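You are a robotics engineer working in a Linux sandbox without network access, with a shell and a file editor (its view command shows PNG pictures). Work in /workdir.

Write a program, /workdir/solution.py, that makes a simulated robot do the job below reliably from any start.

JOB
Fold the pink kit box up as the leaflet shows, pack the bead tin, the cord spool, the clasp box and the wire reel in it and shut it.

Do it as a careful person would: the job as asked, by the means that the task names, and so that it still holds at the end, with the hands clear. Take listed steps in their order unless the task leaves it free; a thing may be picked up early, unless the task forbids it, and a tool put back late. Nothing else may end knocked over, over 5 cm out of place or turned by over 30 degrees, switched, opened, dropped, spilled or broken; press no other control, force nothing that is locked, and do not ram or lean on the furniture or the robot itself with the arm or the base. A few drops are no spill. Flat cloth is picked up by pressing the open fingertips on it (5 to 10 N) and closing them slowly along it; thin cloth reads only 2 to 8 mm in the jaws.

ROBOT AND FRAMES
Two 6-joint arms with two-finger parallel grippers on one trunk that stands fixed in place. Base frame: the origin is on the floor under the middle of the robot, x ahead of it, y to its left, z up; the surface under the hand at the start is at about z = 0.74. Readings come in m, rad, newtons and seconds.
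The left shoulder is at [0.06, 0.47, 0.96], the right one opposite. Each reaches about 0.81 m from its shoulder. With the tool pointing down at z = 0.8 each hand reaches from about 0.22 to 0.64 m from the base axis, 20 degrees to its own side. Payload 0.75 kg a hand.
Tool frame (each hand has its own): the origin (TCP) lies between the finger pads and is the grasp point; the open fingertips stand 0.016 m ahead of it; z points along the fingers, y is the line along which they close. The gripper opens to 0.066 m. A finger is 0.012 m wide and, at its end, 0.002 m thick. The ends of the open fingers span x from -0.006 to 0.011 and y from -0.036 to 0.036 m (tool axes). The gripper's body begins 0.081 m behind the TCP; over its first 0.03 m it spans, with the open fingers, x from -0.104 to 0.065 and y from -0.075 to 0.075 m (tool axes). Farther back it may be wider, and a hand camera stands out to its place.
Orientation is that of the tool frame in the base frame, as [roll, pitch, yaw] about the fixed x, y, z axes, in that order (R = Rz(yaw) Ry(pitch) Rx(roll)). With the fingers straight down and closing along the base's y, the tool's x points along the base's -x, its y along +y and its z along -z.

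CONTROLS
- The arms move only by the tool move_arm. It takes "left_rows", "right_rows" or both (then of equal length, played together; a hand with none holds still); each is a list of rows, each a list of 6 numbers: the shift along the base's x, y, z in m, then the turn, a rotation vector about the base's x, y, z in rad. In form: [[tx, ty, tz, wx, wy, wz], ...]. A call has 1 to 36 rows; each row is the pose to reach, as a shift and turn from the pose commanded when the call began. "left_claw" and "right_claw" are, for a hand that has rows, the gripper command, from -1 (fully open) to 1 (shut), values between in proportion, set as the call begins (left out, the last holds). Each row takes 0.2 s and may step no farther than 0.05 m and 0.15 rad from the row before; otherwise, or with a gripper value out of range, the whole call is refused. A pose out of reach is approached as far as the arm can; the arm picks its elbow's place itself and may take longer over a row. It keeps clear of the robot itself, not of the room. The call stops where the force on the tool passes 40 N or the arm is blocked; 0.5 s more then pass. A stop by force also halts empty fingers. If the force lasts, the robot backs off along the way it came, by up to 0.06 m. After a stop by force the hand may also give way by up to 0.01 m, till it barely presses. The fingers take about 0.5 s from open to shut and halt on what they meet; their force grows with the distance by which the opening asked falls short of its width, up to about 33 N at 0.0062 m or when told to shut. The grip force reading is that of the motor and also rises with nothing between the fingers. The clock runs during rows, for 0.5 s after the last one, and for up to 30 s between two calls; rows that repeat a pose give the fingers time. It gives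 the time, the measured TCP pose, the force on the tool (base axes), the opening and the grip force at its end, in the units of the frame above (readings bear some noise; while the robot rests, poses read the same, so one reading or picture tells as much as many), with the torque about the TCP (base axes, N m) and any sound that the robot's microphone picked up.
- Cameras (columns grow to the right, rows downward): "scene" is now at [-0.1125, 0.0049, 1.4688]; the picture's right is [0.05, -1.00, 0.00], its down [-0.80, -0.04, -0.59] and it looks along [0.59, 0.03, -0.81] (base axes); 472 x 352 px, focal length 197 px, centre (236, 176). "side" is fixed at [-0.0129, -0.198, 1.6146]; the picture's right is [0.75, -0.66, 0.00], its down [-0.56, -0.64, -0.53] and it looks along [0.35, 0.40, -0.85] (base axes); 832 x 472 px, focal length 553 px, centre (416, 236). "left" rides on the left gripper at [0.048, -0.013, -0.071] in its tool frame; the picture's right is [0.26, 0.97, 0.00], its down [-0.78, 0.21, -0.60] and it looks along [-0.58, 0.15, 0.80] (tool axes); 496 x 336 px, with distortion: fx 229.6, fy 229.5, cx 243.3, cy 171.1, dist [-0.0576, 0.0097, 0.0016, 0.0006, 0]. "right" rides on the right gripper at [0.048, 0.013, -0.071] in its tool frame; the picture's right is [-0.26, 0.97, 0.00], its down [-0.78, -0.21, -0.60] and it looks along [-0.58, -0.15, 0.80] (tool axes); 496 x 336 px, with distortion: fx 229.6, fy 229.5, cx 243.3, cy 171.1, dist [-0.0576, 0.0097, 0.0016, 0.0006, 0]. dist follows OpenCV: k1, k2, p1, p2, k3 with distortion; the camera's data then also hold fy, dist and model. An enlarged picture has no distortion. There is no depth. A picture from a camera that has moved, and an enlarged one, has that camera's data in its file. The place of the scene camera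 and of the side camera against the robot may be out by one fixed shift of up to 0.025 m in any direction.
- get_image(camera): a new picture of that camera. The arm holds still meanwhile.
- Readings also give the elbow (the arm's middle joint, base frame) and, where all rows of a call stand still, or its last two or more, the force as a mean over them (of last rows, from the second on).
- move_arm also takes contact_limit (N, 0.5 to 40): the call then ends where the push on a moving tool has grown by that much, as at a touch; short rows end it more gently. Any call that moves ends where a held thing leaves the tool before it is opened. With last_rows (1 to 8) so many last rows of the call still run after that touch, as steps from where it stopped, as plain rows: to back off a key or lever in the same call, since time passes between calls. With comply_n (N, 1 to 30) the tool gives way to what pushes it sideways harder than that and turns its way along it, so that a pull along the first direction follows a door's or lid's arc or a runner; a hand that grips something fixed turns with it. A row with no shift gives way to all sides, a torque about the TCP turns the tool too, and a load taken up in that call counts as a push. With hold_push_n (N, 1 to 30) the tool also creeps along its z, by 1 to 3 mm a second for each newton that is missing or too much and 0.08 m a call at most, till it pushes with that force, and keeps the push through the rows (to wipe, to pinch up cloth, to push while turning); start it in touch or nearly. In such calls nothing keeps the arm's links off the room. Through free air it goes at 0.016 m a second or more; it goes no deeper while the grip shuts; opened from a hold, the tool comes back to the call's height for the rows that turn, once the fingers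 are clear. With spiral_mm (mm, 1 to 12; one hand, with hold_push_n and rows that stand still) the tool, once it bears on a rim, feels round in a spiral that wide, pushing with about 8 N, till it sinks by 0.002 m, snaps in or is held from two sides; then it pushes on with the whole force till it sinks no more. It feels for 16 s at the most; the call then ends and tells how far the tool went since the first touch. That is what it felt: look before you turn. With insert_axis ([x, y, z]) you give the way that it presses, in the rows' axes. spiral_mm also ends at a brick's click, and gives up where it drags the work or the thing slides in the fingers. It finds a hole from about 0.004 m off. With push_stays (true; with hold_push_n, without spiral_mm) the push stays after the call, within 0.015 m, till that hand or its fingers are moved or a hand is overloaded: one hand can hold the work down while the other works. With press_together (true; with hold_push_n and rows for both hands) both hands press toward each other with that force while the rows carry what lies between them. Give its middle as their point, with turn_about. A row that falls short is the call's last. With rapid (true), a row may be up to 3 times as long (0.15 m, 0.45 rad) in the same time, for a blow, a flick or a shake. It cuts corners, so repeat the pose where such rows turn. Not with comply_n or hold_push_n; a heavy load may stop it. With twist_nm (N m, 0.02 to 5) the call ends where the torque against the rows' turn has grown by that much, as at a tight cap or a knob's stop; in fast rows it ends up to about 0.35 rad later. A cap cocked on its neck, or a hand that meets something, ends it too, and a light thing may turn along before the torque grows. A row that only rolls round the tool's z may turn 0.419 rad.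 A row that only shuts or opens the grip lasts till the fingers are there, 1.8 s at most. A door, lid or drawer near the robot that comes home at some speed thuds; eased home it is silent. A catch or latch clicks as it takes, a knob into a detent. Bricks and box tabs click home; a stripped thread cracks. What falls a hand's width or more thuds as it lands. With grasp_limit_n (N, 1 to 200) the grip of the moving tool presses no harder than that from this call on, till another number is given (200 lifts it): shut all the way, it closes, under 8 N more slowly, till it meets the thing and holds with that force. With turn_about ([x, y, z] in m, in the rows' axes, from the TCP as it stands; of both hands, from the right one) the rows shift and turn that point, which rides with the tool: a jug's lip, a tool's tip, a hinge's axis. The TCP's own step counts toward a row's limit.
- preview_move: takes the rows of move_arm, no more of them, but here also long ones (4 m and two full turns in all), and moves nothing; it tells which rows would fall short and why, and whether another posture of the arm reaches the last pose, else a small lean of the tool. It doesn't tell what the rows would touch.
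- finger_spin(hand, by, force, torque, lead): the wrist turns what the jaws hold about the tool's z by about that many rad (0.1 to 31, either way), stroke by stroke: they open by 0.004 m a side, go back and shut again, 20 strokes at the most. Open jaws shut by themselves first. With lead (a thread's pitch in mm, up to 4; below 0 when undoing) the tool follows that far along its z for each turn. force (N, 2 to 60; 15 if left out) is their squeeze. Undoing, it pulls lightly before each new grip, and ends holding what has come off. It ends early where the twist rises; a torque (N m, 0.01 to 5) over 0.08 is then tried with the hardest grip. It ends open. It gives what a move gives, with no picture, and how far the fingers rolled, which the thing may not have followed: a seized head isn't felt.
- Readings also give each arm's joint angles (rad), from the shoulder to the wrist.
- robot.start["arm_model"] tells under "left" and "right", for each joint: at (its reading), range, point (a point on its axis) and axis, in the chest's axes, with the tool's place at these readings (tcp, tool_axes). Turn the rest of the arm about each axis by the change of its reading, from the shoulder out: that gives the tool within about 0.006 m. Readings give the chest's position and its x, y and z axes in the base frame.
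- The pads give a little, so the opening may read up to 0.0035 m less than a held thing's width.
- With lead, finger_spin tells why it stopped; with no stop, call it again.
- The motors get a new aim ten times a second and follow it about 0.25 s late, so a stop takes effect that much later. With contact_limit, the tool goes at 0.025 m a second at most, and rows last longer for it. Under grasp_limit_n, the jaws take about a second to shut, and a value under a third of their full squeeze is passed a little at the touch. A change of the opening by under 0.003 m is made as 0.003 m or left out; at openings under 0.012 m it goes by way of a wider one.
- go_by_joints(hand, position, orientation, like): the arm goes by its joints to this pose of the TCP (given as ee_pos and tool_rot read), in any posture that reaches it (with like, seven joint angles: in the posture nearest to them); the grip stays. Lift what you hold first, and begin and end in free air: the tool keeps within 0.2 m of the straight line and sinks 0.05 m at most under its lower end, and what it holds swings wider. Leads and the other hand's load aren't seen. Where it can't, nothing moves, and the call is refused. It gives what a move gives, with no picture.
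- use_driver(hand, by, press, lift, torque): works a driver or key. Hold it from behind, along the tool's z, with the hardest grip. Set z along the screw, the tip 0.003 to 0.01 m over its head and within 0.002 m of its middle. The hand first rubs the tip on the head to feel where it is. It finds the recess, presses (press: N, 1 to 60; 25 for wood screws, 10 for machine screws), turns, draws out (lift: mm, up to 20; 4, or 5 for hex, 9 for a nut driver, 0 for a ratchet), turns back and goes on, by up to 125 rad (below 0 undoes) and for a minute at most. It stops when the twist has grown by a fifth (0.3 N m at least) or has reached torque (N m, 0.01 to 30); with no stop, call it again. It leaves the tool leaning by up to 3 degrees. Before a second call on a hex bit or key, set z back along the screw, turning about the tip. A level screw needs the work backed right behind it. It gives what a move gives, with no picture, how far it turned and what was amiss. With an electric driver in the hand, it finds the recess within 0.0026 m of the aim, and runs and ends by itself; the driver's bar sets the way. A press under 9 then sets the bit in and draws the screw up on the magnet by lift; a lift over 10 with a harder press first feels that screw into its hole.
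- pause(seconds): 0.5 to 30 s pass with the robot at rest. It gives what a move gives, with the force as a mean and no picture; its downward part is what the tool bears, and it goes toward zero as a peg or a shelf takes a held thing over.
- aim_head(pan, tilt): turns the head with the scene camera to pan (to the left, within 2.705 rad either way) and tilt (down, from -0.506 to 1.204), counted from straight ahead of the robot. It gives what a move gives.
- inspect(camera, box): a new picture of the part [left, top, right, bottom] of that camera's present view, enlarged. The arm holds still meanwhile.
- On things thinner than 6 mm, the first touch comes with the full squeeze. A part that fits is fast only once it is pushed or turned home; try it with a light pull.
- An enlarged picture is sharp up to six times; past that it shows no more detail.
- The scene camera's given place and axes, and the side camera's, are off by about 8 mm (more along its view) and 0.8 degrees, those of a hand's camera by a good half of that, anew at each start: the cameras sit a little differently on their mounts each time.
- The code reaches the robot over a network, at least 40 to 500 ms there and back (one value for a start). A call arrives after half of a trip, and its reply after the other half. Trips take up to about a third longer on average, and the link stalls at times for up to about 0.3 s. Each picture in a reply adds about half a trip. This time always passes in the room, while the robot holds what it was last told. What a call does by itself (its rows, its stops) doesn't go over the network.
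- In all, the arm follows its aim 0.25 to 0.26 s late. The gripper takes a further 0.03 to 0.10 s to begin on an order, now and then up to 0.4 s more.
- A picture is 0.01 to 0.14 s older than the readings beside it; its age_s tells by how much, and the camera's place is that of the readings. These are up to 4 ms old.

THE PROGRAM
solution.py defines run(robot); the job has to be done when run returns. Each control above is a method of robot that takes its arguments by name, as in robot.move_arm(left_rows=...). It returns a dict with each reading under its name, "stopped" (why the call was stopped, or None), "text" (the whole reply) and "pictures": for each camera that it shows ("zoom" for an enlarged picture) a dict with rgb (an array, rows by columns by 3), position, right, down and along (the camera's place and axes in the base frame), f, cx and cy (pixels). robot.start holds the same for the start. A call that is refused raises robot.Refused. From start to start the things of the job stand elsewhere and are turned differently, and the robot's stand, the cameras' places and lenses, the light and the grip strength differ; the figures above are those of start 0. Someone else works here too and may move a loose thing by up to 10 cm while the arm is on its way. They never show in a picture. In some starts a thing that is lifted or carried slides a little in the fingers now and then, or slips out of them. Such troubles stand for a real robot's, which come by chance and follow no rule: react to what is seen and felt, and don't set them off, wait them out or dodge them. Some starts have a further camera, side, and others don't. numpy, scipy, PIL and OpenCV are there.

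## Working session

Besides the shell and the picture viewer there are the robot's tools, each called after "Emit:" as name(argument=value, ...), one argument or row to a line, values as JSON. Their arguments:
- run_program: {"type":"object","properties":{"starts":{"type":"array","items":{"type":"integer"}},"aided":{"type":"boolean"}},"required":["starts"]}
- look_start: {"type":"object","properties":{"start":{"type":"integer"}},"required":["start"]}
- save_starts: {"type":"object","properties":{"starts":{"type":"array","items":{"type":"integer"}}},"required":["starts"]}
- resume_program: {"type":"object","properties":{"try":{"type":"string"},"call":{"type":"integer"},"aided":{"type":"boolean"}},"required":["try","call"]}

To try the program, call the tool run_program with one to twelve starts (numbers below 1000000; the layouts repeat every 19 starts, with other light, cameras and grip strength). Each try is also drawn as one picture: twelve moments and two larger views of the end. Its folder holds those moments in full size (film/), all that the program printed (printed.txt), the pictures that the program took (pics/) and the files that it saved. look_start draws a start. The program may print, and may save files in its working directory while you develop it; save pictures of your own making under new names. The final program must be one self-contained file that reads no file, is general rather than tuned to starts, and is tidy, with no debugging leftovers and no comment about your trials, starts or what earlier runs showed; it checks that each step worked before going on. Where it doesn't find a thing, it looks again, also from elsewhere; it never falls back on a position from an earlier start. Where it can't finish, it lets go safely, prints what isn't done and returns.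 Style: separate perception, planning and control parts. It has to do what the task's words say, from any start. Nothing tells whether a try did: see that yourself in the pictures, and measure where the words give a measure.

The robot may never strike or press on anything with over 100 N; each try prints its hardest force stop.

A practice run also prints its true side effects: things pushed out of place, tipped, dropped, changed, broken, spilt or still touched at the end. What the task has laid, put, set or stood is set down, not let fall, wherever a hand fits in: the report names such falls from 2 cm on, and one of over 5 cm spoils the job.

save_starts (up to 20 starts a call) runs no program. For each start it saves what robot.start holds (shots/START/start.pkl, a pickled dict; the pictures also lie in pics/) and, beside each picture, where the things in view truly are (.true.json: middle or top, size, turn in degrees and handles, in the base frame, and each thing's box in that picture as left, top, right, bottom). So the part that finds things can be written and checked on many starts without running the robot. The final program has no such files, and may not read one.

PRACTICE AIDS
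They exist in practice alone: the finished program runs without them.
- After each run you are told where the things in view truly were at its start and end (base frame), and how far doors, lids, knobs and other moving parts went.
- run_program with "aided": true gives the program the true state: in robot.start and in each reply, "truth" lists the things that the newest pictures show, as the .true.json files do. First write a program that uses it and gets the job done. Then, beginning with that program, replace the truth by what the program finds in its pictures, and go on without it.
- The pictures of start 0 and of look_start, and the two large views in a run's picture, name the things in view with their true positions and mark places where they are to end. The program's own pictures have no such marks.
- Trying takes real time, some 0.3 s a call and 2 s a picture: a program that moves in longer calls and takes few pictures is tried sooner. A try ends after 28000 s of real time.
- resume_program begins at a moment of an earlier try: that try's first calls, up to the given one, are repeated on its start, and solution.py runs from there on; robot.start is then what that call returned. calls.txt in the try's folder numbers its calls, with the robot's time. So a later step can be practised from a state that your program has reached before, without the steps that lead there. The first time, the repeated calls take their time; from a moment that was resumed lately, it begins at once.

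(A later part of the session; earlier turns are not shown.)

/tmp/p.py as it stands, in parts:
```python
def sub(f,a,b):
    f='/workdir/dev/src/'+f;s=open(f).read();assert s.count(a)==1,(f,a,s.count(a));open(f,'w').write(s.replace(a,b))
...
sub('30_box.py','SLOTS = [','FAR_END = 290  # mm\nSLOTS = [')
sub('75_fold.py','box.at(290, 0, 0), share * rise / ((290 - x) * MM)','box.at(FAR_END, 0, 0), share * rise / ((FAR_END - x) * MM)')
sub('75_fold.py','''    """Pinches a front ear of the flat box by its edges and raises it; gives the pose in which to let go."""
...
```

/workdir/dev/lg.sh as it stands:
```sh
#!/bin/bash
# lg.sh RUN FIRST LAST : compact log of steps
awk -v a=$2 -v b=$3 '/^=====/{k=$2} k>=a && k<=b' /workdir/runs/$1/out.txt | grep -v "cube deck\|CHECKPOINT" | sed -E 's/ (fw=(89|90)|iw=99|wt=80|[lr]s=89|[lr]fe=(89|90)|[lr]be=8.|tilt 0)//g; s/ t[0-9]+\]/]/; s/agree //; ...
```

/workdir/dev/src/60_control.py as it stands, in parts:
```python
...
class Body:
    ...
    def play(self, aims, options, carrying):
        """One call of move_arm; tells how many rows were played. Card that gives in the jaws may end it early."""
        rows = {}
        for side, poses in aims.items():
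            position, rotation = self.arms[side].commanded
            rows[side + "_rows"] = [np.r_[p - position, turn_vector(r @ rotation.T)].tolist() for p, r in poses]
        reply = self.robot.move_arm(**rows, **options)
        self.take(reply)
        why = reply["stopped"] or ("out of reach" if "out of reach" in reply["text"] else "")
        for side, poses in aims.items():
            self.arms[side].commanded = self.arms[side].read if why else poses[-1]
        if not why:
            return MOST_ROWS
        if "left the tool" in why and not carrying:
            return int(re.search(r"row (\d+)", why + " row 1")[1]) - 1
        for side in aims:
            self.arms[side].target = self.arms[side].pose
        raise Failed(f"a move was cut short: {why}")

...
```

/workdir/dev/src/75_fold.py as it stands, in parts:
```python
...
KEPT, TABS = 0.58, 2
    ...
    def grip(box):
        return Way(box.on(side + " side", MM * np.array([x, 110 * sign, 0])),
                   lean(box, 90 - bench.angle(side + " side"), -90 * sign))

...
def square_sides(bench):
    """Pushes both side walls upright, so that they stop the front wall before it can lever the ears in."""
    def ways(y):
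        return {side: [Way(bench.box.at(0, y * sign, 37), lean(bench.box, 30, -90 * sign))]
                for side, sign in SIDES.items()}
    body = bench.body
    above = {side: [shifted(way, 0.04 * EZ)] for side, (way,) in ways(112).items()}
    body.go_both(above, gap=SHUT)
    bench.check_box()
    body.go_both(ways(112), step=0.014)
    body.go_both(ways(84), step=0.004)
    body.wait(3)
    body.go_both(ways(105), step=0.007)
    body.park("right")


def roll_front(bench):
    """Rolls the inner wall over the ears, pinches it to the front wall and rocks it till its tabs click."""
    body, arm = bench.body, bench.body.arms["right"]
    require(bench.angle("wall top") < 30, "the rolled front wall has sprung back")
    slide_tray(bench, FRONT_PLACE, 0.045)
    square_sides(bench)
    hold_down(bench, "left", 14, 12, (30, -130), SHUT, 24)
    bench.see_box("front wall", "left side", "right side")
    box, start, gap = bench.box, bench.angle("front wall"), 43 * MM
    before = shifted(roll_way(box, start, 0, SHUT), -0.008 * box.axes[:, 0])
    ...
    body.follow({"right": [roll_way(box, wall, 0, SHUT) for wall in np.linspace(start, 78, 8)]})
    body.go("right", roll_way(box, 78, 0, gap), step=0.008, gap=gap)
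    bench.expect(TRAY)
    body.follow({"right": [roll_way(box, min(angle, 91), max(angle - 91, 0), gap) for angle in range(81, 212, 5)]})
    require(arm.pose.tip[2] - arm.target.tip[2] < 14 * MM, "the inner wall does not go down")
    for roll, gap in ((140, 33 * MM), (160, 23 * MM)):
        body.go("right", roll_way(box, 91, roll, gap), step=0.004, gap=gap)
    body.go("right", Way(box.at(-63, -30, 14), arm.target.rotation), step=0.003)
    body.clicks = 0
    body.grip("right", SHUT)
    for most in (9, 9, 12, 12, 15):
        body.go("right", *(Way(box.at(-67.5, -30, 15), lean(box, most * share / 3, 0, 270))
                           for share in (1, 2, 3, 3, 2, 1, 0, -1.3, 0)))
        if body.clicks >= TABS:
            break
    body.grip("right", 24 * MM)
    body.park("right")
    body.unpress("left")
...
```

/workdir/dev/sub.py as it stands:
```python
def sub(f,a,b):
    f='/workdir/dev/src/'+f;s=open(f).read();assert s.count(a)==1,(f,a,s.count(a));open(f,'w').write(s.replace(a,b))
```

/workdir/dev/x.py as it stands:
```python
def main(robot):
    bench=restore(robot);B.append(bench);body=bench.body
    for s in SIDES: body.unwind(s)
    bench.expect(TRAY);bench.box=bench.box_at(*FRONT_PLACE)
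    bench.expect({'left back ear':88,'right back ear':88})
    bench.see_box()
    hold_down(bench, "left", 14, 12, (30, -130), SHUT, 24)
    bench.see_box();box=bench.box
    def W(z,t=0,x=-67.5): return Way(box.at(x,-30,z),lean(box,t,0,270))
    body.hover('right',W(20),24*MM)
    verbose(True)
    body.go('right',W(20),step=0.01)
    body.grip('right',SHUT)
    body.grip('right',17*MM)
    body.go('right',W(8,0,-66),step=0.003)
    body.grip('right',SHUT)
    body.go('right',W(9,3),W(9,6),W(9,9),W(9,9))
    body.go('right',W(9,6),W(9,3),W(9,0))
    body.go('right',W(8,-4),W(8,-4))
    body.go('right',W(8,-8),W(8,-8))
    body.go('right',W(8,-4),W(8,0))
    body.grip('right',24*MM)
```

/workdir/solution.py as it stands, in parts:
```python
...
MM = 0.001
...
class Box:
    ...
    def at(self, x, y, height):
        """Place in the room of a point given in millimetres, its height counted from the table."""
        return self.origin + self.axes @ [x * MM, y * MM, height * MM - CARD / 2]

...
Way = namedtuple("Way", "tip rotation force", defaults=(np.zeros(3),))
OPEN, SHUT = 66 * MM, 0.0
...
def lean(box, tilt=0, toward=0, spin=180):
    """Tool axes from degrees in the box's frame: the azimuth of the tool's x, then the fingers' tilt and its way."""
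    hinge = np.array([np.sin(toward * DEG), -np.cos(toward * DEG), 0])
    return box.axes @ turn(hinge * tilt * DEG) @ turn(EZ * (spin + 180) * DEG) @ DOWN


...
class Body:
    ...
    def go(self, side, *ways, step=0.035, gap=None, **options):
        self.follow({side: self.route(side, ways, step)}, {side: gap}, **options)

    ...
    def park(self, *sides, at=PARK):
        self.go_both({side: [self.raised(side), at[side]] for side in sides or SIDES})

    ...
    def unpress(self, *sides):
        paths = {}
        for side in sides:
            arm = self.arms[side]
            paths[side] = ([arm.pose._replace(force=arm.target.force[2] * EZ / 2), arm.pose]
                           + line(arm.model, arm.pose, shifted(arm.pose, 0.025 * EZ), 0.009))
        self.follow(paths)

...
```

```bash
cd /workdir; grep -v "cube deck" runs/085_start212/out.txt | sed -E 's/ [lr]([bf]e|s)=[0-9]+//g; s/ tilt 0//; s/\[[0-9]+ t[0-9]+\]//; s/ +/ /g' | cut -c1-130 | grep -E "^ \.|Error|>>"; awk '$1>=299 && $1<=317' runs/080_start212/calls.txt | tr '\n' ';' | sed 's/ s / /g; s/move_arm/m/g'; echo; dev/lg.sh 079_start10 12 12 150 | tail -5
```

```text
 . 137 run r [-67.7 -30.7 19.5] e[-0.2 -0.7 -0.5] g24 F[0. 1. 2.] fw=90 iw=106 wt=70
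 . 139 grip r [-69.6 -30.9 19. ] e[-2.1 -0.9 -1. ] g8 F[-0. -2. 5.] fw=90 iw=109 wt=71
 . 141 grip r [-69.3 -30.4 18.4] e[-1.8 -0.4 -1.6] g17 F[2. 1. 1.] fw=90 iw=108 wt=70
 . 143 run r [-67.2 -28.1 9.2] e[-1.2 1.9 1.2] g17 F[-4. -6. 1.] fw=90 iw=108 wt=70
 . 145 grip r [-68.8 -27.5 9. ] e[-2.8 2.5 1. ] g8 F[-4. -4. 6.] fw=90 iw=110 wt=70
 . 147 run r [-67.7 -27.7 9.3] e[-0.2 2.3 0.3] g11 F[ 6. 10. -5.] fw=90 iw=109 wt=70
 . 149 run r [-68.6 -28. 9. ] e[-1.1 2. 0. ] g8 F[-5. -7. 2.] fw=90 iw=102 wt=79
 >> 151 heard: click, click
 . 151 run r [-68.9 -27.9 8.8] e[-1.4 2.1 0.8] g9 F[-5. -5. 1.] fw=90 iw=101 wt=79
 . 153 run r [-69.7 -27.9 8.8] e[-2.2 2.1 0.8] g10 F[-7. -9. 2.] fw=90 iw=101 wt=79
 . 155 run r [-68.9 -28.2 8.7] e[-1.4 1.8 0.7] g8 F[ 7. 10. -5.] fw=90 iw=101 wt=79
 . 157 grip r [-68.3 -29.7 8.4] e[-0.8 0.3 0.4] g24 F[ 5. 7. -3.] fw=90 iw=100 wt=79
299 652.2 m;300 654.7 m;301 656.2 m;302 662.5 m;303 663.9 m;304 665.2 m;305 666.6 m;306 668.7 m;307 671.5 m;308 674.2 m;309 677.1 m;310 679.7 m;311 683.2 m;312 684.7 m;313 689.1 m;314 691.0 m;315 694.2 m;316 694.6 inspect;317 696.0 m;
press left z4.9
box 373 -16 -3.4 0.90 fw:52 ls:85 rs:87 err [0.5 0.2] -0.4 [313] fw=50 iw=1 ls=85 rbe=91 rfe=91 rs=88 wt=1
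 >> 320 stopped in row 2 (right hand): the held thing left the tool; the commanded pose is now the measured one
grip right 18.0 [323]
box 376 -8 -2.4 0.90 fw:87 err [0.4 0.8] 0.1 [333] iw=102 rbe=91 wt=76
```

```bash
cd /workdir; grep -c heard runs/079_start10/out.txt; cat dev/sub.py - > /tmp/p.py <<'E'
s=open('/workdir/dev/src/75_fold.py').read()
a=s[s.index('    body.clicks = 0\n'):s.index('    body.park("right")\n    body.unpress("left")\n    body.park("left")\n\n\ndef is_locked')]
sub('75_fold.py',a,'    lock_wall(body, box)\n')
sub('75_fold.py','''def roll_front(bench):
    """Rolls the inner wall over the ears, pinches it to the front wall and rocks it till its tabs click."""''','''def lock_wall(body, box):
    """Pinches the inner wall to the front wall and rocks it till its tabs click, with new, lower grips if need be."""
    def pinch(height, tilt=0):
        return Way(box.at(-67.5, -30, height), lean(box, tilt, 0, 270))
    body.clicks = 0
    for attempt, height in enumerate((15, 9, 9, 9, 9)):
        if attempt:
            body.grip("right", body.arms["right"].gap + 8 * MM)
            body.go("right", pinch(height - 1), step=0.003)
        body.grip("right", SHUT)
        body.go("right", *(pinch(height, tilt) for tilt in (3, 6, 9, 9, 6, 3, 0, -4, -4, 0) * 2))
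        if body.clicks >= TABS:
            break
    body.grip("right", 24 * MM)


def roll_front(bench):
    """Rolls the inner wall over the ears with the right hand's far finger, and locks it."""''')
E
python3 /tmp/p.py; echo 'def main(robot): work(robot)' > dev/x.py; timeout 500 python3 dev/dry.py 4 2>&1 | tail -3 | cut -c1-160; dev/b.sh; python3 -m py_compile solution.py && echo ok
```

```text
1
   !! uneasy left [-1.09, 0.7, 0.48, -0.03, 1.98, -1.14] 1 of 39 call 1 calibrate<dry
start 4 [0. 0.] calls 407 t 1010
ok
```

Emit:
run_program(
  starts=[212,303,304,305,308,312,315,118],
  aided=true,
)

```text
start 212: the program ran to its end; ended at 1217 s after 574 calls; force stops 0; side effects: none; picture: runs/086_start212/film.png
truly, at the start (base frame, m): pink kit box middle [0.369, 0.144, 0.741], turned -68.0 degrees; bead tin middle [0.417, -0.166, 0.759], turned -80.0 degrees; pink kit box inside top [0.37, 0.145, 0.743], turned -68.0 degrees; cord spool middle [0.403, -0.087, 0.759], turned -80.0 degrees; clasp box middle [0.324, -0.1, 0.759], turned -80.0 degrees; wire reel middle [0.338, -0.179, 0.758], turned -80.0 degrees; pink kit box front wall middle [0.28, 0.109, 0.741], turned to -0.0 degrees (shut 90.0, open 0.0); pink kit box wall top middle [0.255, 0.099, 0.741], turned to -0.0 degrees (shut 90.0, open 0.0); pink kit box inner wall middle [0.23, 0.09, 0.741], turned to 0.0 degrees (shut 90.0, open 0.0); pink kit box right front ear middle [0.319, 0.006, 0.741], turned to -0.0 degrees (shut 90.0, open 0.0); pink kit box right side middle [0.409, 0.042, 0.741], turned to 0.0 degrees (shut 90.0, open 0.0); pink kit box left front ear middle [0.238, 0.211, 0.741], turned to -0.0 degrees (shut 90.0, open 0.0); pink kit box left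 side middle [0.328, 0.247, 0.741], turned to 0.0 degrees (shut 90.0, open 0.0); pink kit box back wall middle [0.457, 0.18, 0.741], turned to -0.0 degrees (shut 90.0, open 0.0); pink kit box right back ear middle [0.497, 0.077, 0.741], turned to 0.0 degrees (shut 90.0, open 0.0); pink kit box left back ear middle [0.416, 0.282, 0.741], turned to 0.0 degrees (shut 90.0, open 0.0)
truly, at the end (base frame, m): pink kit box middle [0.329, 0.065, 0.741], turned 1.0 degrees; bead tin middle [0.297, 0.042, 0.752], turned 11.0 degrees; pink kit box inside top [0.329, 0.067, 0.743], turned 1.0 degrees; cord spool middle [0.298, 0.098, 0.752], turned 8.0 degrees; clasp box middle [0.36, 0.097, 0.752], turned 94.0 degrees; wire reel middle [0.362, 0.038, 0.751], turned 8.0 degrees; pink kit box left back ear middle [0.268, 0.133, 0.765], turned to 89.4 degrees (shut 90.0, open 0.0); pink kit box back wall middle [0.328, 0.138, 0.765], turned to 87.3 degrees (shut 90.0, open 0.0); pink kit box right back ear middle [0.389, 0.135, 0.765], turned to 89.4 degrees (shut 90.0, open 0.0); pink kit box lid middle [0.329, 0.072, 0.788], turned to 93.0 degrees (shut 90.0, open 0.0); pink kit box left lid wing middle [0.247, 0.069, 0.77], turned to 88.7 degrees (shut 90.0, open 0.0); pink kit box left side middle [0.242, 0.064, 0.765], turned to 89.2 degrees (shut 90.0, open 0.0); pink kit box right lid wing middle [0.411, 0.071, 0.77], turned to 91.3 degrees (shut 90.0, open 0.0); pink kit box right side middle [0.416, 0.067, 0.765], turned to 89.5 degrees (shut 90.0, open 0.0); pink kit box wall top middle [0.33, -0.003, 0.789], turned to 83.2 degrees (shut 90.0, open 0.0); pink kit box left front ear middle [0.273, -0.004, 0.765], turned to 89.6 degrees (shut 90.0, open 0.0)
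truly, parts that move: pink kit box front wall turns from 90 (shut) to 0 (open) degrees: -0 at the start, -0 to 90.8 on the way, 89.4 at the end; pink kit box wall top turns from 90 (shut) to 0 (open) degrees: -0 at the start, -0.1 to 98.5 on the way, 83.2 at the end; pink kit box inner wall turns from 90 (shut) to 0 (open) degrees: 0 at the start, 0 to 100 on the way, 95.8 at the end; pink kit box right front ear turns from 90 (shut) to 0 (open) degrees: -0 at the start, -42.8 to 155.5 on the way, 89.6 at the end; pink kit box right side turns from 90 (shut) to 0 (open) degrees: 0 at the start, 0 to 150.2 on the way, 89.5 at the end; pink kit box left front ear turns from 90 (shut) to 0 (open) degrees: -0 at the start, -31.5 to 155.9 on the way, 89.6 at the end; pink kit box left side turns from 90 (shut) to 0 (open) degrees: 0 at the start, -0.1 to 147.6 on the way, 89.2 at the end; pink kit box back wall turns from 90 (shut) to 0 (open) degrees: -0 at the start, -1.4 to 90.6 on the way, 87.3 at the end
DONE

start 303: the program ran to its end; ended at 1134 s after 600 calls; force stops 0; side effects: none; picture: runs/086_start303/film.png
truly, at the start (base frame, m): pink kit box middle [0.343, -0.031, 0.741], turned -59.0 degrees; bead tin middle [0.384, -0.364, 0.759], turned -99.0 degrees; pink kit box inside top [0.345, -0.031, 0.743], turned -59.0 degrees; cord spool middle [0.396, -0.285, 0.759], turned -99.0 degrees; clasp box middle [0.317, -0.273, 0.759], turned -99.0 degrees; wire reel middle [0.305, -0.352, 0.758], turned -99.0 degrees; pink kit box front wall middle [0.261, -0.08, 0.741], turned to -0.0 degrees (shut 90.0, open 0.0); pink kit box wall top middle [0.238, -0.094, 0.741], turned to -0.0 degrees (shut 90.0, open 0.0); pink kit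 box inner wall middle [0.216, -0.107, 0.741], turned to -0.0 degrees (shut 90.0, open 0.0); pink kit box left front ear middle [0.203, 0.013, 0.741], turned to -0.0 degrees (shut 90.0, open 0.0); pink kit box left side middle [0.287, 0.063, 0.741], turned to 0.0 degrees (shut 90.0, open 0.0); pink kit box right front ear middle [0.316, -0.176, 0.741], turned to -0.0 degrees (shut 90.0, open 0.0); pink kit box right side middle [0.4, -0.126, 0.741], turned to 0.0 degrees (shut 90.0, open 0.0); pink kit box back wall middle [0.425, 0.017, 0.741], turned to -0.0 degrees (shut 90.0, open 0.0); goods board middle [0.35, -0.319, 0.745], turned -99.0 degrees; pink kit box left back ear middle [0.369, 0.111, 0.741], turned to 0.0 degrees (shut 90.0, open 0.0)
truly, at the end (base frame, m): pink kit box middle [0.34, 0.012, 0.741], turned -2.0 degrees; bead tin middle [0.373, -0.011, 0.752], turned -9.0 degrees; pink kit box inside top [0.34, 0.014, 0.743], turned -2.0 degrees; cord spool middle [0.377, 0.041, 0.752], turned -9.0 degrees; clasp box middle [0.31, 0.045, 0.752], turned -93.0 degrees; wire reel middle [0.305, -0.007, 0.751], turned -9.0 degrees; pink kit box left back ear middle [0.282, 0.083, 0.765], turned to 89.5 degrees (shut 90.0, open 0.0); pink kit box back wall middle [0.343, 0.085, 0.765], turned to 87.3 degrees (shut 90.0, open 0.0); goods board middle [0.351, -0.325, 0.745], turned -97.0 degrees; pink kit box right back ear middle [0.403, 0.078, 0.765], turned to 89.5 degrees (shut 90.0, open 0.0); pink kit box lid middle [0.34, 0.019, 0.788], turned to 92.8 degrees (shut 90.0, open 0.0); pink kit box left lid wing middle [0.258, 0.019, 0.771], turned to 88.6 degrees (shut 90.0, open 0.0); pink kit box left side middle [0.253, 0.015, 0.765], turned to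 89.2 degrees (shut 90.0, open 0.0); pink kit box right lid wing middle [0.423, 0.014, 0.771], turned to 87.6 degrees (shut 90.0, open 0.0); pink kit box right side middle [0.427, 0.009, 0.765], turned to 89.2 degrees (shut 90.0, open 0.0); kit box leaflet middle [0.641, 0.398, 0.873], turned -103.0 degrees
truly, parts that move: pink kit box front wall turns from 90 (shut) to 0 (open) degrees: -0 at the start, -0 to 92 on the way, 89.5 at the end; pink kit box wall top turns from 90 (shut) to 0 (open) degrees: -0 at the start, -0 to 98.5 on the way, 81.2 at the end; pink kit box inner wall turns from 90 (shut) to 0 (open) degrees: -0 at the start, -0 to 100.8 on the way, 98 at the end; pink kit box left front ear turns from 90 (shut) to 0 (open) degrees: -0 at the start, -27.9 to 156.8 on the way, 89.6 at the end; pink kit box left side turns from 90 (shut) to 0 (open) degrees: 0 at the start, -0.4 to 146.2 on the way, 89.2 at the end; pink kit box right front ear turns from 90 (shut) to 0 (open) degrees: -0 at the start, -29.8 to 160 on the way, 89.6 at the end; pink kit box right side turns from 90 (shut) to 0 (open) degrees: 0 at the start, 0 to 147.1 on the way, 89.2 at the end; pink kit box back wall turns from 90 (shut) to 0 (open) degrees: -0 at the start, -1 to 90.6 on the way, 87.3 at the end
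Trouble trying to measure the left arm: too few pictures agree
Trouble trying to fold the lid's flap up: the front wall was missed
DONE

start 304: the program ran to its end; ended at 1143 s after 606 calls; force stops 0; side effects: none; picture: runs/086_start304/film.png
truly, at the start (base frame, m): pink kit box middle [0.274, 0.224, 0.741], turned -113.0 degrees; bead tin middle [0.432, -0.053, 0.759], turned -35.0 degrees; pink kit box inside top [0.275, 0.223, 0.743], turned -113.0 degrees; cord spool middle [0.366, -0.008, 0.759], turned -35.0 degrees; clasp box middle [0.32, -0.073, 0.759], turned -35.0 degrees; wire reel middle [0.386, -0.119, 0.758], turned -35.0 degrees; goods board middle [0.376, -0.063, 0.745], turned -35.0 degrees; pink kit box back wall middle [0.361, 0.187, 0.741], turned to -0.0 degrees (shut 90.0, open 0.0); pink kit box lid middle [0.445, 0.153, 0.741], turned to -0.0 degrees (shut 90.0, open 0.0); pink kit box left back ear middle [0.403, 0.289, 0.741], turned to 0.0 degrees (shut 90.0, open 0.0); pink kit box right back ear middle [0.319, 0.086, 0.741], turned to 0.0 degrees (shut 90.0, open 0.0); pink kit box left lid wing middle [0.486, 0.244, 0.741], turned to 0.0 degrees (shut 90.0, open 0.0); pink kit box left side middle [0.316, 0.326, 0.741], turned to 0.0 degrees (shut 90.0, open 0.0); pink kit box right lid wing middle [0.409, 0.06, 0.741], turned to 0.0 degrees (shut 90.0, open 0.0); pink kit box right side middle [0.231, 0.122, 0.741], turned to 0.0 degrees (shut 90.0, open 0.0); pink kit box lid flap middle [0.523, 0.12, 0.741], turned to 0.0 degrees (shut 90.0, open 0.0)
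truly, at the end (base frame, m): pink kit box middle [0.348, 0.134, 0.741], turned -3.0 degrees; bead tin middle [0.381, 0.164, 0.752], turned 54.0 degrees; pink kit box inside top [0.348, 0.136, 0.743], turned -3.0 degrees; cord spool middle [0.315, 0.167, 0.752], turned 54.0 degrees; clasp box middle [0.313, 0.114, 0.752], turned 88.0 degrees; wire reel middle [0.38, 0.114, 0.751], turned 54.0 degrees; pink kit box left back ear middle [0.291, 0.205, 0.765], turned to 89.4 degrees (shut 90.0, open 0.0); pink kit box back wall middle [0.351, 0.206, 0.765], turned to 87.3 degrees (shut 90.0, open 0.0); pink kit box left lid wing middle [0.265, 0.142, 0.771], turned to 87.6 degrees (shut 90.0, open 0.0); pink kit box lid middle [0.348, 0.141, 0.788], turned to 92.9 degrees (shut 90.0, open 0.0); pink kit box left side middle [0.261, 0.138, 0.765], turned to 89.2 degrees (shut 90.0, open 0.0); pink kit box right back ear middle [0.411, 0.199, 0.765], turned to 89.5 degrees (shut 90.0, open 0.0); pink kit box wall top middle [0.344, 0.065, 0.789], turned to 82.9 degrees (shut 90.0, open 0.0); pink kit box left front ear middle [0.287, 0.068, 0.765], turned to 89.6 degrees (shut 90.0, open 0.0); pink kit box lid flap middle [0.345, 0.073, 0.769], turned to 85.7 degrees (shut 90.0, open 0.0); pink kit box right lid wing middle [0.43, 0.134, 0.771], turned to 88.9 degrees (shut 90.0, open 0.0)
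truly, parts that move: pink kit box back wall turns from 90 (shut) to 0 (open) degrees: -0 at the start, -0.9 to 90.6 on the way, 87.3 at the end; pink kit box lid turns from 90 (shut) to 0 (open) degrees: -0 at the start, -0.1 to 92.9 on the way, 92.9 at the end; pink kit box left back ear turns from 90 (shut) to 0 (open) degrees: 0 at the start, -25.1 to 143 on the way, 89.4 at the end; pink kit box right back ear turns from 90 (shut) to 0 (open) degrees: 0 at the start, -30.7 to 152.9 on the way, 89.5 at the end; pink kit box left lid wing turns from 90 (shut) to 0 (open) degrees: 0 at the start, 0 to 148.7 on the way, 87.6 at the end; pink kit box left side turns from 90 (shut) to 0 (open) degrees: 0 at the start, -0.2 to 145.2 on the way, 89.2 at the end; pink kit box right lid wing turns from 90 (shut) to 0 (open) degrees: 0 at the start, 0 to 153.1 on the way, 88.9 at the end; pink kit box right side turns from 90 (shut) to 0 (open) degrees: 0 at the start, 0 to 147.4 on the way, 89.2 at the end
Trouble trying to measure the right arm: the flat box was not found
Trouble trying to measure the right arm: the flat box was not found
DONE

start 305: the program ran to its end; ended at 1111 s after 586 calls; force stops 0; side effects: none; picture: runs/086_start305/film.png
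truly, at the start (base frame, m): pink kit box middle [0.273, 0.038, 0.741], turned -82.0 degrees; bead tin middle [0.328, -0.274, 0.759], turned -139.0 degrees; pink kit box inside top [0.275, 0.038, 0.743], turned -82.0 degrees; cord spool middle [0.388, -0.222, 0.759], turned -139.0 degrees; clasp box middle [0.336, -0.162, 0.759], turned -139.0 degrees; wire reel middle [0.276, -0.214, 0.758], turned -139.0 degrees; pink kit box back wall middle [0.368, 0.052, 0.741], turned to -0.0 degrees (shut 90.0, open 0.0); pink kit box right side middle [0.289, -0.071, 0.741], turned to 0.0 degrees (shut 90.0, open 0.0); pink kit box front wall middle [0.179, 0.025, 0.741], turned to -0.0 degrees (shut 90.0, open 0.0); pink kit box left side middle [0.258, 0.147, 0.741], turned to 0.0 degrees (shut 90.0, open 0.0); pink kit box right back ear middle [0.382, -0.057, 0.741], turned to 0.0 degrees (shut 90.0, open 0.0); pink kit box left back ear middle [0.352, 0.16, 0.741], turned to 0.0 degrees (shut 90.0, open 0.0); goods board middle [0.332, -0.218, 0.745], turned -139.0 degrees; pink kit box right front ear middle [0.192, -0.084, 0.741], turned to -0.0 degrees (shut 90.0, open 0.0); pink kit box left front ear middle [0.161, 0.133, 0.741], turned to -0.0 degrees (shut 90.0, open 0.0); pink kit box lid middle [0.457, 0.064, 0.741], turned to -0.0 degrees (shut 90.0, open 0.0)
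truly, at the end (base frame, m): pink kit box middle [0.341, 0.021, 0.741], turned -1.0 degrees; bead tin middle [0.379, 0.001, 0.752], turned -49.0 degrees; pink kit box inside top [0.341, 0.023, 0.743], turned -1.0 degrees; cord spool middle [0.31, 0.003, 0.752], turned -52.0 degrees; clasp box middle [0.31, 0.054, 0.752], turned -91.0 degrees; wire reel middle [0.378, 0.053, 0.751], turned -50.0 degrees; pink kit box left back ear middle [0.282, 0.091, 0.765], turned to 89.5 degrees (shut 90.0, open 0.0); pink kit box back wall middle [0.343, 0.094, 0.765], turned to 87.3 degrees (shut 90.0, open 0.0); pink kit box right back ear middle [0.403, 0.088, 0.765], turned to 89.5 degrees (shut 90.0, open 0.0); pink kit box lid middle [0.341, 0.028, 0.788], turned to 92.8 degrees (shut 90.0, open 0.0); pink kit box left lid wing middle [0.259, 0.027, 0.771], turned to 89.4 degrees (shut 90.0, open 0.0); pink kit box left side middle [0.254, 0.023, 0.765], turned to 89.2 degrees (shut 90.0, open 0.0); pink kit box right lid wing middle [0.424, 0.024, 0.771], turned to 88.5 degrees (shut 90.0, open 0.0); goods board middle [0.335, -0.223, 0.745], turned -140.0 degrees; pink kit box right side middle [0.428, 0.019, 0.765], turned to 89.2 degrees (shut 90.0, open 0.0); pink kit box wall top middle [0.34, -0.047, 0.789], turned to 84.2 degrees (shut 90.0, open 0.0)
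truly, parts that move: pink kit box back wall turns from 90 (shut) to 0 (open) degrees: -0 at the start, -0.9 to 90.6 on the way, 87.3 at the end; pink kit box right side turns from 90 (shut) to 0 (open) degrees: 0 at the start, 0 to 147.1 on the way, 89.2 at the end; pink kit box front wall turns from 90 (shut) to 0 (open) degrees: -0 at the start, -0 to 91.5 on the way, 89.5 at the end; pink kit box left side turns from 90 (shut) to 0 (open) degrees: 0 at the start, -0.5 to 146.8 on the way, 89.2 at the end; pink kit box right back ear turns from 90 (shut) to 0 (open) degrees: 0 at the start, -29.6 to 152.8 on the way, 89.5 at the end; pink kit box left back ear turns from 90 (shut) to 0 (open) degrees: 0 at the start, -28.1 to 147.2 on the way, 89.5 at the end; pink kit box right front ear turns from 90 (shut) to 0 (open) degrees: -0 at the start, -29.6 to 159.2 on the way, 89.6 at the end; pink kit box left front ear turns from 90 (shut) to 0 (open) degrees: -0 at the start, -28.2 to 157.5 on the way, 89.6 at the end
Trouble trying to measure the left arm: too few pictures agree
DONE

start 308: the program ran to its end; ended at 1060 s after 567 calls; force stops 0; side effects: none; picture: runs/086_start308/film.png
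truly, at the start (base frame, m): pink kit box middle [0.353, -0.049, 0.741], turned -80.0 degrees; bead tin middle [0.499, -0.306, 0.759], turned -88.0 degrees; pink kit box inside top [0.354, -0.048, 0.743], turned -80.0 degrees; cord spool middle [0.495, -0.226, 0.759], turned -88.0 degrees; clasp box middle [0.415, -0.229, 0.759], turned -88.0 degrees; wire reel middle [0.419, -0.309, 0.758], turned -88.0 degrees; pink kit box front wall middle [0.259, -0.065, 0.741], turned to -0.0 degrees (shut 90.0, open 0.0); pink kit box wall top middle [0.232, -0.07, 0.741], turned to -0.0 degrees (shut 90.0, open 0.0); pink kit box left front ear middle [0.237, 0.043, 0.741], turned to -0.0 degrees (shut 90.0, open 0.0); pink kit box inner wall middle [0.206, -0.075, 0.741], turned to -0.0 degrees (shut 90.0, open 0.0); pink kit box left side middle [0.333, 0.06, 0.741], turned to 0.0 degrees (shut 90.0, open 0.0); pink kit box right front ear middle [0.276, -0.174, 0.741], turned to -0.0 degrees (shut 90.0, open 0.0); pink kit box right side middle [0.372, -0.157, 0.741], turned to 0.0 degrees (shut 90.0, open 0.0); pink kit box back wall middle [0.446, -0.032, 0.741], turned to -0.0 degrees (shut 90.0, open 0.0); pink kit box left back ear middle [0.426, 0.076, 0.741], turned to 0.0 degrees (shut 90.0, open 0.0); pink kit box right back ear middle [0.465, -0.14, 0.741], turned to 0.0 degrees (shut 90.0, open 0.0)
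truly, at the end (base frame, m): pink kit box middle [0.347, 0.017, 0.741], turned -1.0 degrees; bead tin middle [0.379, -0.007, 0.752], turned 4.0 degrees; pink kit box inside top [0.347, 0.019, 0.743], turned -1.0 degrees; cord spool middle [0.314, 0.049, 0.752], turned 5.0 degrees; clasp box middle [0.379, 0.05, 0.752], turned 89.0 degrees; wire reel middle [0.313, -0.003, 0.751], turned 4.0 degrees; pink kit box left back ear middle [0.288, 0.086, 0.765], turned to 89.6 degrees (shut 90.0, open 0.0); pink kit box back wall middle [0.349, 0.09, 0.765], turned to 87.3 degrees (shut 90.0, open 0.0); pink kit box right back ear middle [0.409, 0.084, 0.765], turned to 89.4 degrees (shut 90.0, open 0.0); pink kit box lid middle [0.348, 0.024, 0.788], turned to 92.9 degrees (shut 90.0, open 0.0); pink kit box left lid wing middle [0.265, 0.023, 0.77], turned to 87.6 degrees (shut 90.0, open 0.0); pink kit box left side middle [0.261, 0.018, 0.765], turned to 89.2 degrees (shut 90.0, open 0.0); pink kit box right lid wing middle [0.429, 0.02, 0.77], turned to 90.2 degrees (shut 90.0, open 0.0); pink kit box right side middle [0.434, 0.016, 0.765], turned to 89.2 degrees (shut 90.0, open 0.0); goods board middle [0.456, -0.275, 0.745], turned -88.0 degrees; pink kit box wall top middle [0.346, -0.052, 0.789], turned to 82.8 degrees (shut 90.0, open 0.0)
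truly, parts that move: pink kit box front wall turns from 90 (shut) to 0 (open) degrees: -0 at the start, -0 to 91.8 on the way, 89.4 at the end; pink kit box wall top turns from 90 (shut) to 0 (open) degrees: -0 at the start, -0.1 to 98.5 on the way, 82.8 at the end; pink kit box left front ear turns from 90 (shut) to 0 (open) degrees: -0 at the start, -27.9 to 151.4 on the way, 89.6 at the end; pink kit box inner wall turns from 90 (shut) to 0 (open) degrees: -0 at the start, -0 to 99.6 on the way, 96.5 at the end; pink kit box left side turns from 90 (shut) to 0 (open) degrees: 0 at the start, -0.1 to 146.3 on the way, 89.2 at the end; pink kit box right front ear turns from 90 (shut) to 0 (open) degrees: -0 at the start, -33.7 to 157.1 on the way, 89.6 at the end; pink kit box right side turns from 90 (shut) to 0 (open) degrees: 0 at the start, 0 to 148.1 on the way, 89.2 at the end; pink kit box back wall turns from 90 (shut) to 0 (open) degrees: -0 at the start, -1 to 90.6 on the way, 87.3 at the end
DONE

start 312: the program ran to its end; ended at 1278 s after 574 calls; force stops 0; side effects: none; picture: runs/086_start312/film.png
truly, at the start (base frame, m): pink kit box middle [0.344, 0.175, 0.741], turned -97.0 degrees; bead tin middle [0.473, -0.086, 0.759], turned -15.0 degrees; pink kit box inside top [0.346, 0.175, 0.743], turned -97.0 degrees; cord spool middle [0.395, -0.066, 0.759], turned -15.0 degrees; clasp box middle [0.375, -0.143, 0.759], turned -15.0 degrees; wire reel middle [0.453, -0.163, 0.758], turned -15.0 degrees; pink kit box right side middle [0.331, 0.066, 0.741], turned to 0.0 degrees (shut 90.0, open 0.0); goods board middle [0.424, -0.115, 0.745], turned -15.0 degrees; pink kit box front wall middle [0.249, 0.186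, 0.741], turned to -0.0 degrees (shut 90.0, open 0.0); pink kit box right front ear middle [0.235, 0.077, 0.741], turned to -0.0 degrees (shut 90.0, open 0.0); pink kit box back wall middle [0.439, 0.164, 0.741], turned to -0.0 degrees (shut 90.0, open 0.0); pink kit box right back ear middle [0.425, 0.055, 0.741], turned to 0.0 degrees (shut 90.0, open 0.0); pink kit box wall top middle [0.223, 0.189, 0.741], turned to -0.0 degrees (shut 90.0, open 0.0); pink kit box inner wall middle [0.196, 0.192, 0.741], turned to -0.0 degrees (shut 90.0, open 0.0); pink kit box left side middle [0.357, 0.285, 0.741], turned to 0.0 degrees (shut 90.0, open 0.0); pink kit box left front ear middle [0.26, 0.296, 0.741], turned to -0.0 degrees (shut 90.0, open 0.0)
truly, at the end (base frame, m): pink kit box middle [0.346, 0.082, 0.741], turned -1.0 degrees; bead tin middle [0.384, 0.119, 0.752], turned 77.0 degrees; pink kit box inside top [0.346, 0.084, 0.743], turned -1.0 degrees; cord spool middle [0.314, 0.117, 0.752], turned 76.0 degrees; clasp box middle [0.313, 0.061, 0.752], turned 91.0 degrees; wire reel middle [0.382, 0.066, 0.751], turned 75.0 degrees; pink kit box left back ear middle [0.287, 0.152, 0.765], turned to 89.4 degrees (shut 90.0, open 0.0); pink kit box back wall middle [0.348, 0.155, 0.765], turned to 87.3 degrees (shut 90.0, open 0.0); pink kit box right back ear middle [0.408, 0.15, 0.765], turned to 89.4 degrees (shut 90.0, open 0.0); pink kit box lid middle [0.346, 0.09, 0.788], turned to 92.9 degrees (shut 90.0, open 0.0); pink kit box left lid wing middle [0.264, 0.088, 0.771], turned to 88.1 degrees (shut 90.0, open 0.0); pink kit box left side middle [0.26, 0.084, 0.765], turned to 89.2 degrees (shut 90.0, open 0.0); pink kit box right lid wing middle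 [0.429, 0.085, 0.771], turned to 87.6 degrees (shut 90.0, open 0.0); pink kit box right side middle [0.433, 0.081, 0.765], turned to 89.2 degrees (shut 90.0, open 0.0); pink kit box wall top middle [0.345, 0.014, 0.789], turned to 87.2 degrees (shut 90.0, open 0.0); pink kit box lid flap middle [0.345, 0.022, 0.769], turned to 85.3 degrees (shut 90.0, open 0.0)
truly, parts that move: pink kit box right side turns from 90 (shut) to 0 (open) degrees: 0 at the start, 0 to 145.7 on the way, 89.2 at the end; pink kit box front wall turns from 90 (shut) to 0 (open) degrees: -0 at the start, -0 to 90.7 on the way, 89.5 at the end; pink kit box right front ear turns from 90 (shut) to 0 (open) degrees: -0 at the start, -26.6 to 150.1 on the way, 89.6 at the end; pink kit box back wall turns from 90 (shut) to 0 (open) degrees: -0 at the start, -0.9 to 90.6 on the way, 87.3 at the end; pink kit box right back ear turns from 90 (shut) to 0 (open) degrees: 0 at the start, -26.6 to 149.4 on the way, 89.4 at the end; pink kit box wall top turns from 90 (shut) to 0 (open) degrees: -0 at the start, -0 to 98.6 on the way, 87.2 at the end; pink kit box inner wall turns from 90 (shut) to 0 (open) degrees: -0 at the start, -0 to 99.4 on the way, 93.3 at the end; pink kit box left side turns from 90 (shut) to 0 (open) degrees: 0 at the start, -0.5 to 145.8 on the way, 89.2 at the end
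DONE

start 315: the program ran to its end; ended at 1082 s after 613 calls; force stops 0; side effects: none; picture: runs/086_start315/film.png
truly, at the start (base frame, m): pink kit box middle [0.321, 0.228, 0.741], turned -68.0 degrees; bead tin middle [0.398, -0.135, 0.759], turned -67.0 degrees; pink kit box inside top [0.323, 0.228, 0.743], turned -68.0 degrees; cord spool middle [0.367, -0.061, 0.759], turned -67.0 degrees; clasp box middle [0.293, -0.092, 0.759], turned -67.0 degrees; wire reel middle [0.324, -0.166, 0.758], turned -67.0 degrees; pink kit box right side middle [0.362, 0.125, 0.741], turned to 0.0 degrees (shut 90.0, open 0.0); pink kit box right front ear middle [0.271, 0.089, 0.741], turned to -0.0 degrees (shut 90.0, open 0.0); pink kit box front wall middle [0.233, 0.193, 0.741], turned to -0.0 degrees (shut 90.0, open 0.0); pink kit box wall top middle [0.208, 0.183, 0.741], turned to -0.0 degrees (shut 90.0, open 0.0); pink kit box right back ear middle [0.45, 0.16, 0.741], turned to 0.0 degrees (shut 90.0, open 0.0); pink kit box back wall middle [0.41, 0.263, 0.741], turned to -0.0 degrees (shut 90.0, open 0.0); pink kit box inner wall middle [0.183, 0.173, 0.741], turned to 0.0 degrees (shut 90.0, open 0.0); goods board middle [0.345, -0.113, 0.745], turned -67.0 degrees; pink kit box left side middle [0.281, 0.33, 0.741], turned to 0.0 degrees (shut 90.0, open 0.0); pink kit box left front ear middle [0.19, 0.294, 0.741], turned to -0.0 degrees (shut 90.0, open 0.0)
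truly, at the end (base frame, m): pink kit box middle [0.341, 0.083, 0.741], turned -1.0 degrees; bead tin middle [0.308, 0.059, 0.752], turned 22.0 degrees; pink kit box inside top [0.341, 0.085, 0.743], turned -1.0 degrees; cord spool middle [0.303, 0.115, 0.752], turned 21.0 degrees; clasp box middle [0.374, 0.113, 0.752], turned 88.0 degrees; wire reel middle [0.368, 0.064, 0.751], turned 20.0 degrees; pink kit box left back ear middle [0.281, 0.152, 0.765], turned to 89.4 degrees (shut 90.0, open 0.0); pink kit box back wall middle [0.342, 0.156, 0.765], turned to 87.3 degrees (shut 90.0, open 0.0); pink kit box right back ear middle [0.402, 0.151, 0.765], turned to 89.4 degrees (shut 90.0, open 0.0); pink kit box lid middle [0.341, 0.09, 0.788], turned to 92.7 degrees (shut 90.0, open 0.0); pink kit box left lid wing middle [0.259, 0.088, 0.771], turned to 90.1 degrees (shut 90.0, open 0.0); pink kit box left side middle [0.254, 0.084, 0.765], turned to 89.2 degrees (shut 90.0, open 0.0); pink kit box right lid wing middle [0.423, 0.086, 0.771], turned to 90.0 degrees (shut 90.0, open 0.0); pink kit box right side middle [0.427, 0.082, 0.765], turned to 90.1 degrees (shut 90.0, open 0.0); pink kit box wall top middle [0.34, 0.015, 0.789], turned to 83.8 degrees (shut 90.0, open 0.0); pink kit box lid flap middle [0.34, 0.023, 0.769], turned to 86.9 degrees (shut 90.0, open 0.0)
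truly, parts that move: pink kit box right side turns from 90 (shut) to 0 (open) degrees: 0 at the start, 0 to 151.6 on the way, 90.1 at the end; pink kit box right front ear turns from 90 (shut) to 0 (open) degrees: -0 at the start, -48.1 to 153.9 on the way, 89.6 at the end; pink kit box front wall turns from 90 (shut) to 0 (open) degrees: -0 at the start, -0 to 90.7 on the way, 89.4 at the end; pink kit box wall top turns from 90 (shut) to 0 (open) degrees: -0 at the start, -0.1 to 98.5 on the way, 83.8 at the end; pink kit box right back ear turns from 90 (shut) to 0 (open) degrees: 0 at the start, -48.1 to 149.2 on the way, 89.4 at the end; pink kit box back wall turns from 90 (shut) to 0 (open) degrees: -0 at the start, -1.6 to 90.6 on the way, 87.3 at the end; pink kit box inner wall turns from 90 (shut) to 0 (open) degrees: 0 at the start, 0 to 99.8 on the way, 95.3 at the end; pink kit box left side turns from 90 (shut) to 0 (open) degrees: 0 at the start, -0.2 to 147.2 on the way, 89.2 at the end
Trouble trying to fold the right side up: the ear was missed
DONE

start 118: the program ran to its end; ended at 1004 s after 596 calls; force stops 2, the hardest at 47 N; side effects: kit board was pushed out of place; picture: runs/086_start118/film.png
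truly, at the start (base frame, m): pink kit box middle [0.353, -0.049, 0.741], turned -80.0 degrees; bead tin middle [0.499, -0.306, 0.759], turned -88.0 degrees; pink kit box inside top [0.354, -0.048, 0.743], turned -80.0 degrees; cord spool middle [0.495, -0.226, 0.759], turned -88.0 degrees; clasp box middle [0.415, -0.229, 0.759], turned -88.0 degrees; wire reel middle [0.419, -0.309, 0.758], turned -88.0 degrees; pink kit box front wall middle [0.259, -0.065, 0.741], turned to -0.0 degrees (shut 90.0, open 0.0); pink kit box wall top middle [0.232, -0.07, 0.741], turned to -0.0 degrees (shut 90.0, open 0.0); pink kit box left front ear middle [0.237, 0.043, 0.741], turned to -0.0 degrees (shut 90.0, open 0.0); pink kit box left side middle [0.333, 0.06, 0.741], turned to 0.0 degrees (shut 90.0, open 0.0); pink kit box inner wall middle [0.206, -0.075, 0.741], turned to -0.0 degrees (shut 90.0, open 0.0); pink kit box right front ear middle [0.276, -0.174, 0.741], turned to -0.0 degrees (shut 90.0, open 0.0); pink kit box right side middle [0.372, -0.157, 0.741], turned to 0.0 degrees (shut 90.0, open 0.0); pink kit box back wall middle [0.446, -0.032, 0.741], turned to -0.0 degrees (shut 90.0, open 0.0); pink kit box left back ear middle [0.426, 0.076, 0.741], turned to 0.0 degrees (shut 90.0, open 0.0); goods board middle [0.457, -0.268, 0.745], turned -88.0 degrees
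truly, at the end (base frame, m): pink kit box middle [0.445, -0.199, 0.741], turned -91.0 degrees; bead tin middle [0.456, -0.421, 0.759], turned -87.0 degrees; pink kit box inside top [0.447, -0.2, 0.743], turned -91.0 degrees; cord spool middle [0.474, -0.264, 0.752], turned -87.0 degrees; clasp box middle [0.471, -0.227, 0.752], turned 5.0 degrees; wire reel middle [0.376, -0.427, 0.758], turned -87.0 degrees; goods board middle [0.414, -0.376, 0.745], turned -87.0 degrees; pink kit box right front ear middle [0.377, -0.255, 0.764], turned to 89.6 degrees (shut 90.0, open 0.0); pink kit box right side middle [0.445, -0.285, 0.765], turned to 91.6 degrees (shut 90.0, open 0.0); pink kit box wall top middle [0.377, -0.199, 0.789], turned to 79.8 degrees (shut 90.0, open 0.0); pink kit box front wall middle [0.374, -0.199, 0.765], turned to 89.5 degrees (shut 90.0, open 0.0); pink kit box inner wall middle [0.381, -0.199, 0.767], turned to 99.2 degrees (shut 90.0, open 0.0); pink kit box right back ear middle [0.514, -0.26, 0.764], turned to 88.8 degrees (shut 90.0, open 0.0); pink kit box left front ear middle [0.378, -0.141, 0.766], turned to 89.6 degrees (shut 90.0, open 0.0); pink kit box right lid wing middle [0.601, -0.283, 0.824], turned to 88.9 degrees (shut 90.0, open 0.0); pink kit box back wall middle [0.536, -0.2, 0.755], turned to 35.9 degrees (shut 90.0, open 0.0)
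truly, parts that move: pink kit box front wall turns from 90 (shut) to 0 (open) degrees: -0 at the start, -0 to 90.8 on the way, 89.5 at the end; pink kit box wall top turns from 90 (shut) to 0 (open) degrees: -0 at the start, -0.1 to 98.5 on the way, 79.8 at the end; pink kit box left front ear turns from 90 (shut) to 0 (open) degrees: -0 at the start, -27.9 to 151.1 on the way, 89.6 at the end; pink kit box left side turns from 90 (shut) to 0 (open) degrees: 0 at the start, -0.2 to 146.4 on the way, 88.7 at the end; pink kit box inner wall turns from 90 (shut) to 0 (open) degrees: -0 at the start, -0 to 108.3 on the way, 99.2 at the end; pink kit box right front ear turns from 90 (shut) to 0 (open) degrees: -0 at the start, -30.5 to 149.4 on the way, 89.6 at the end; pink kit box right side turns from 90 (shut) to 0 (open) degrees: 0 at the start, 0 to 147.3 on the way, 91.6 at the end; pink kit box back wall turns from 90 (shut) to 0 (open) degrees: -0 at the start, -1.6 to 89 on the way, 35.9 at the end
Trouble trying to pack the bead tin, the cord spool, the clasp box, the wire reel: a move was cut short: out of reach
Trouble trying to pack the bead tin, the cord spool, the clasp box, the wire reel: a move was cut short: out of reach
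Trouble trying to pack the bead tin, the cord spool, the clasp box, the wire reel: the box was not found as it should be
Trouble trying to pack the bead tin, the cord spool, the clasp box, the wire reel: the box was not found as it should be
Trouble trying to pack the bead tin, the cord spool, the clasp box, the wire reel: the box was not found as it should be
Trouble trying to pack the bead tin, the cord spool, the clasp box, the wire reel: the box was not found as it should be
Trouble trying to pack the bead tin, the cord spool, the clasp box, the wire reel: the box was not found as it should be
Trouble trying to pack the bead tin, the cord spool, the clasp box, the wire reel: the box was not found as it should be
NOT DONE pack the bead tin, the cord spool, the clasp box, the wire reel
```

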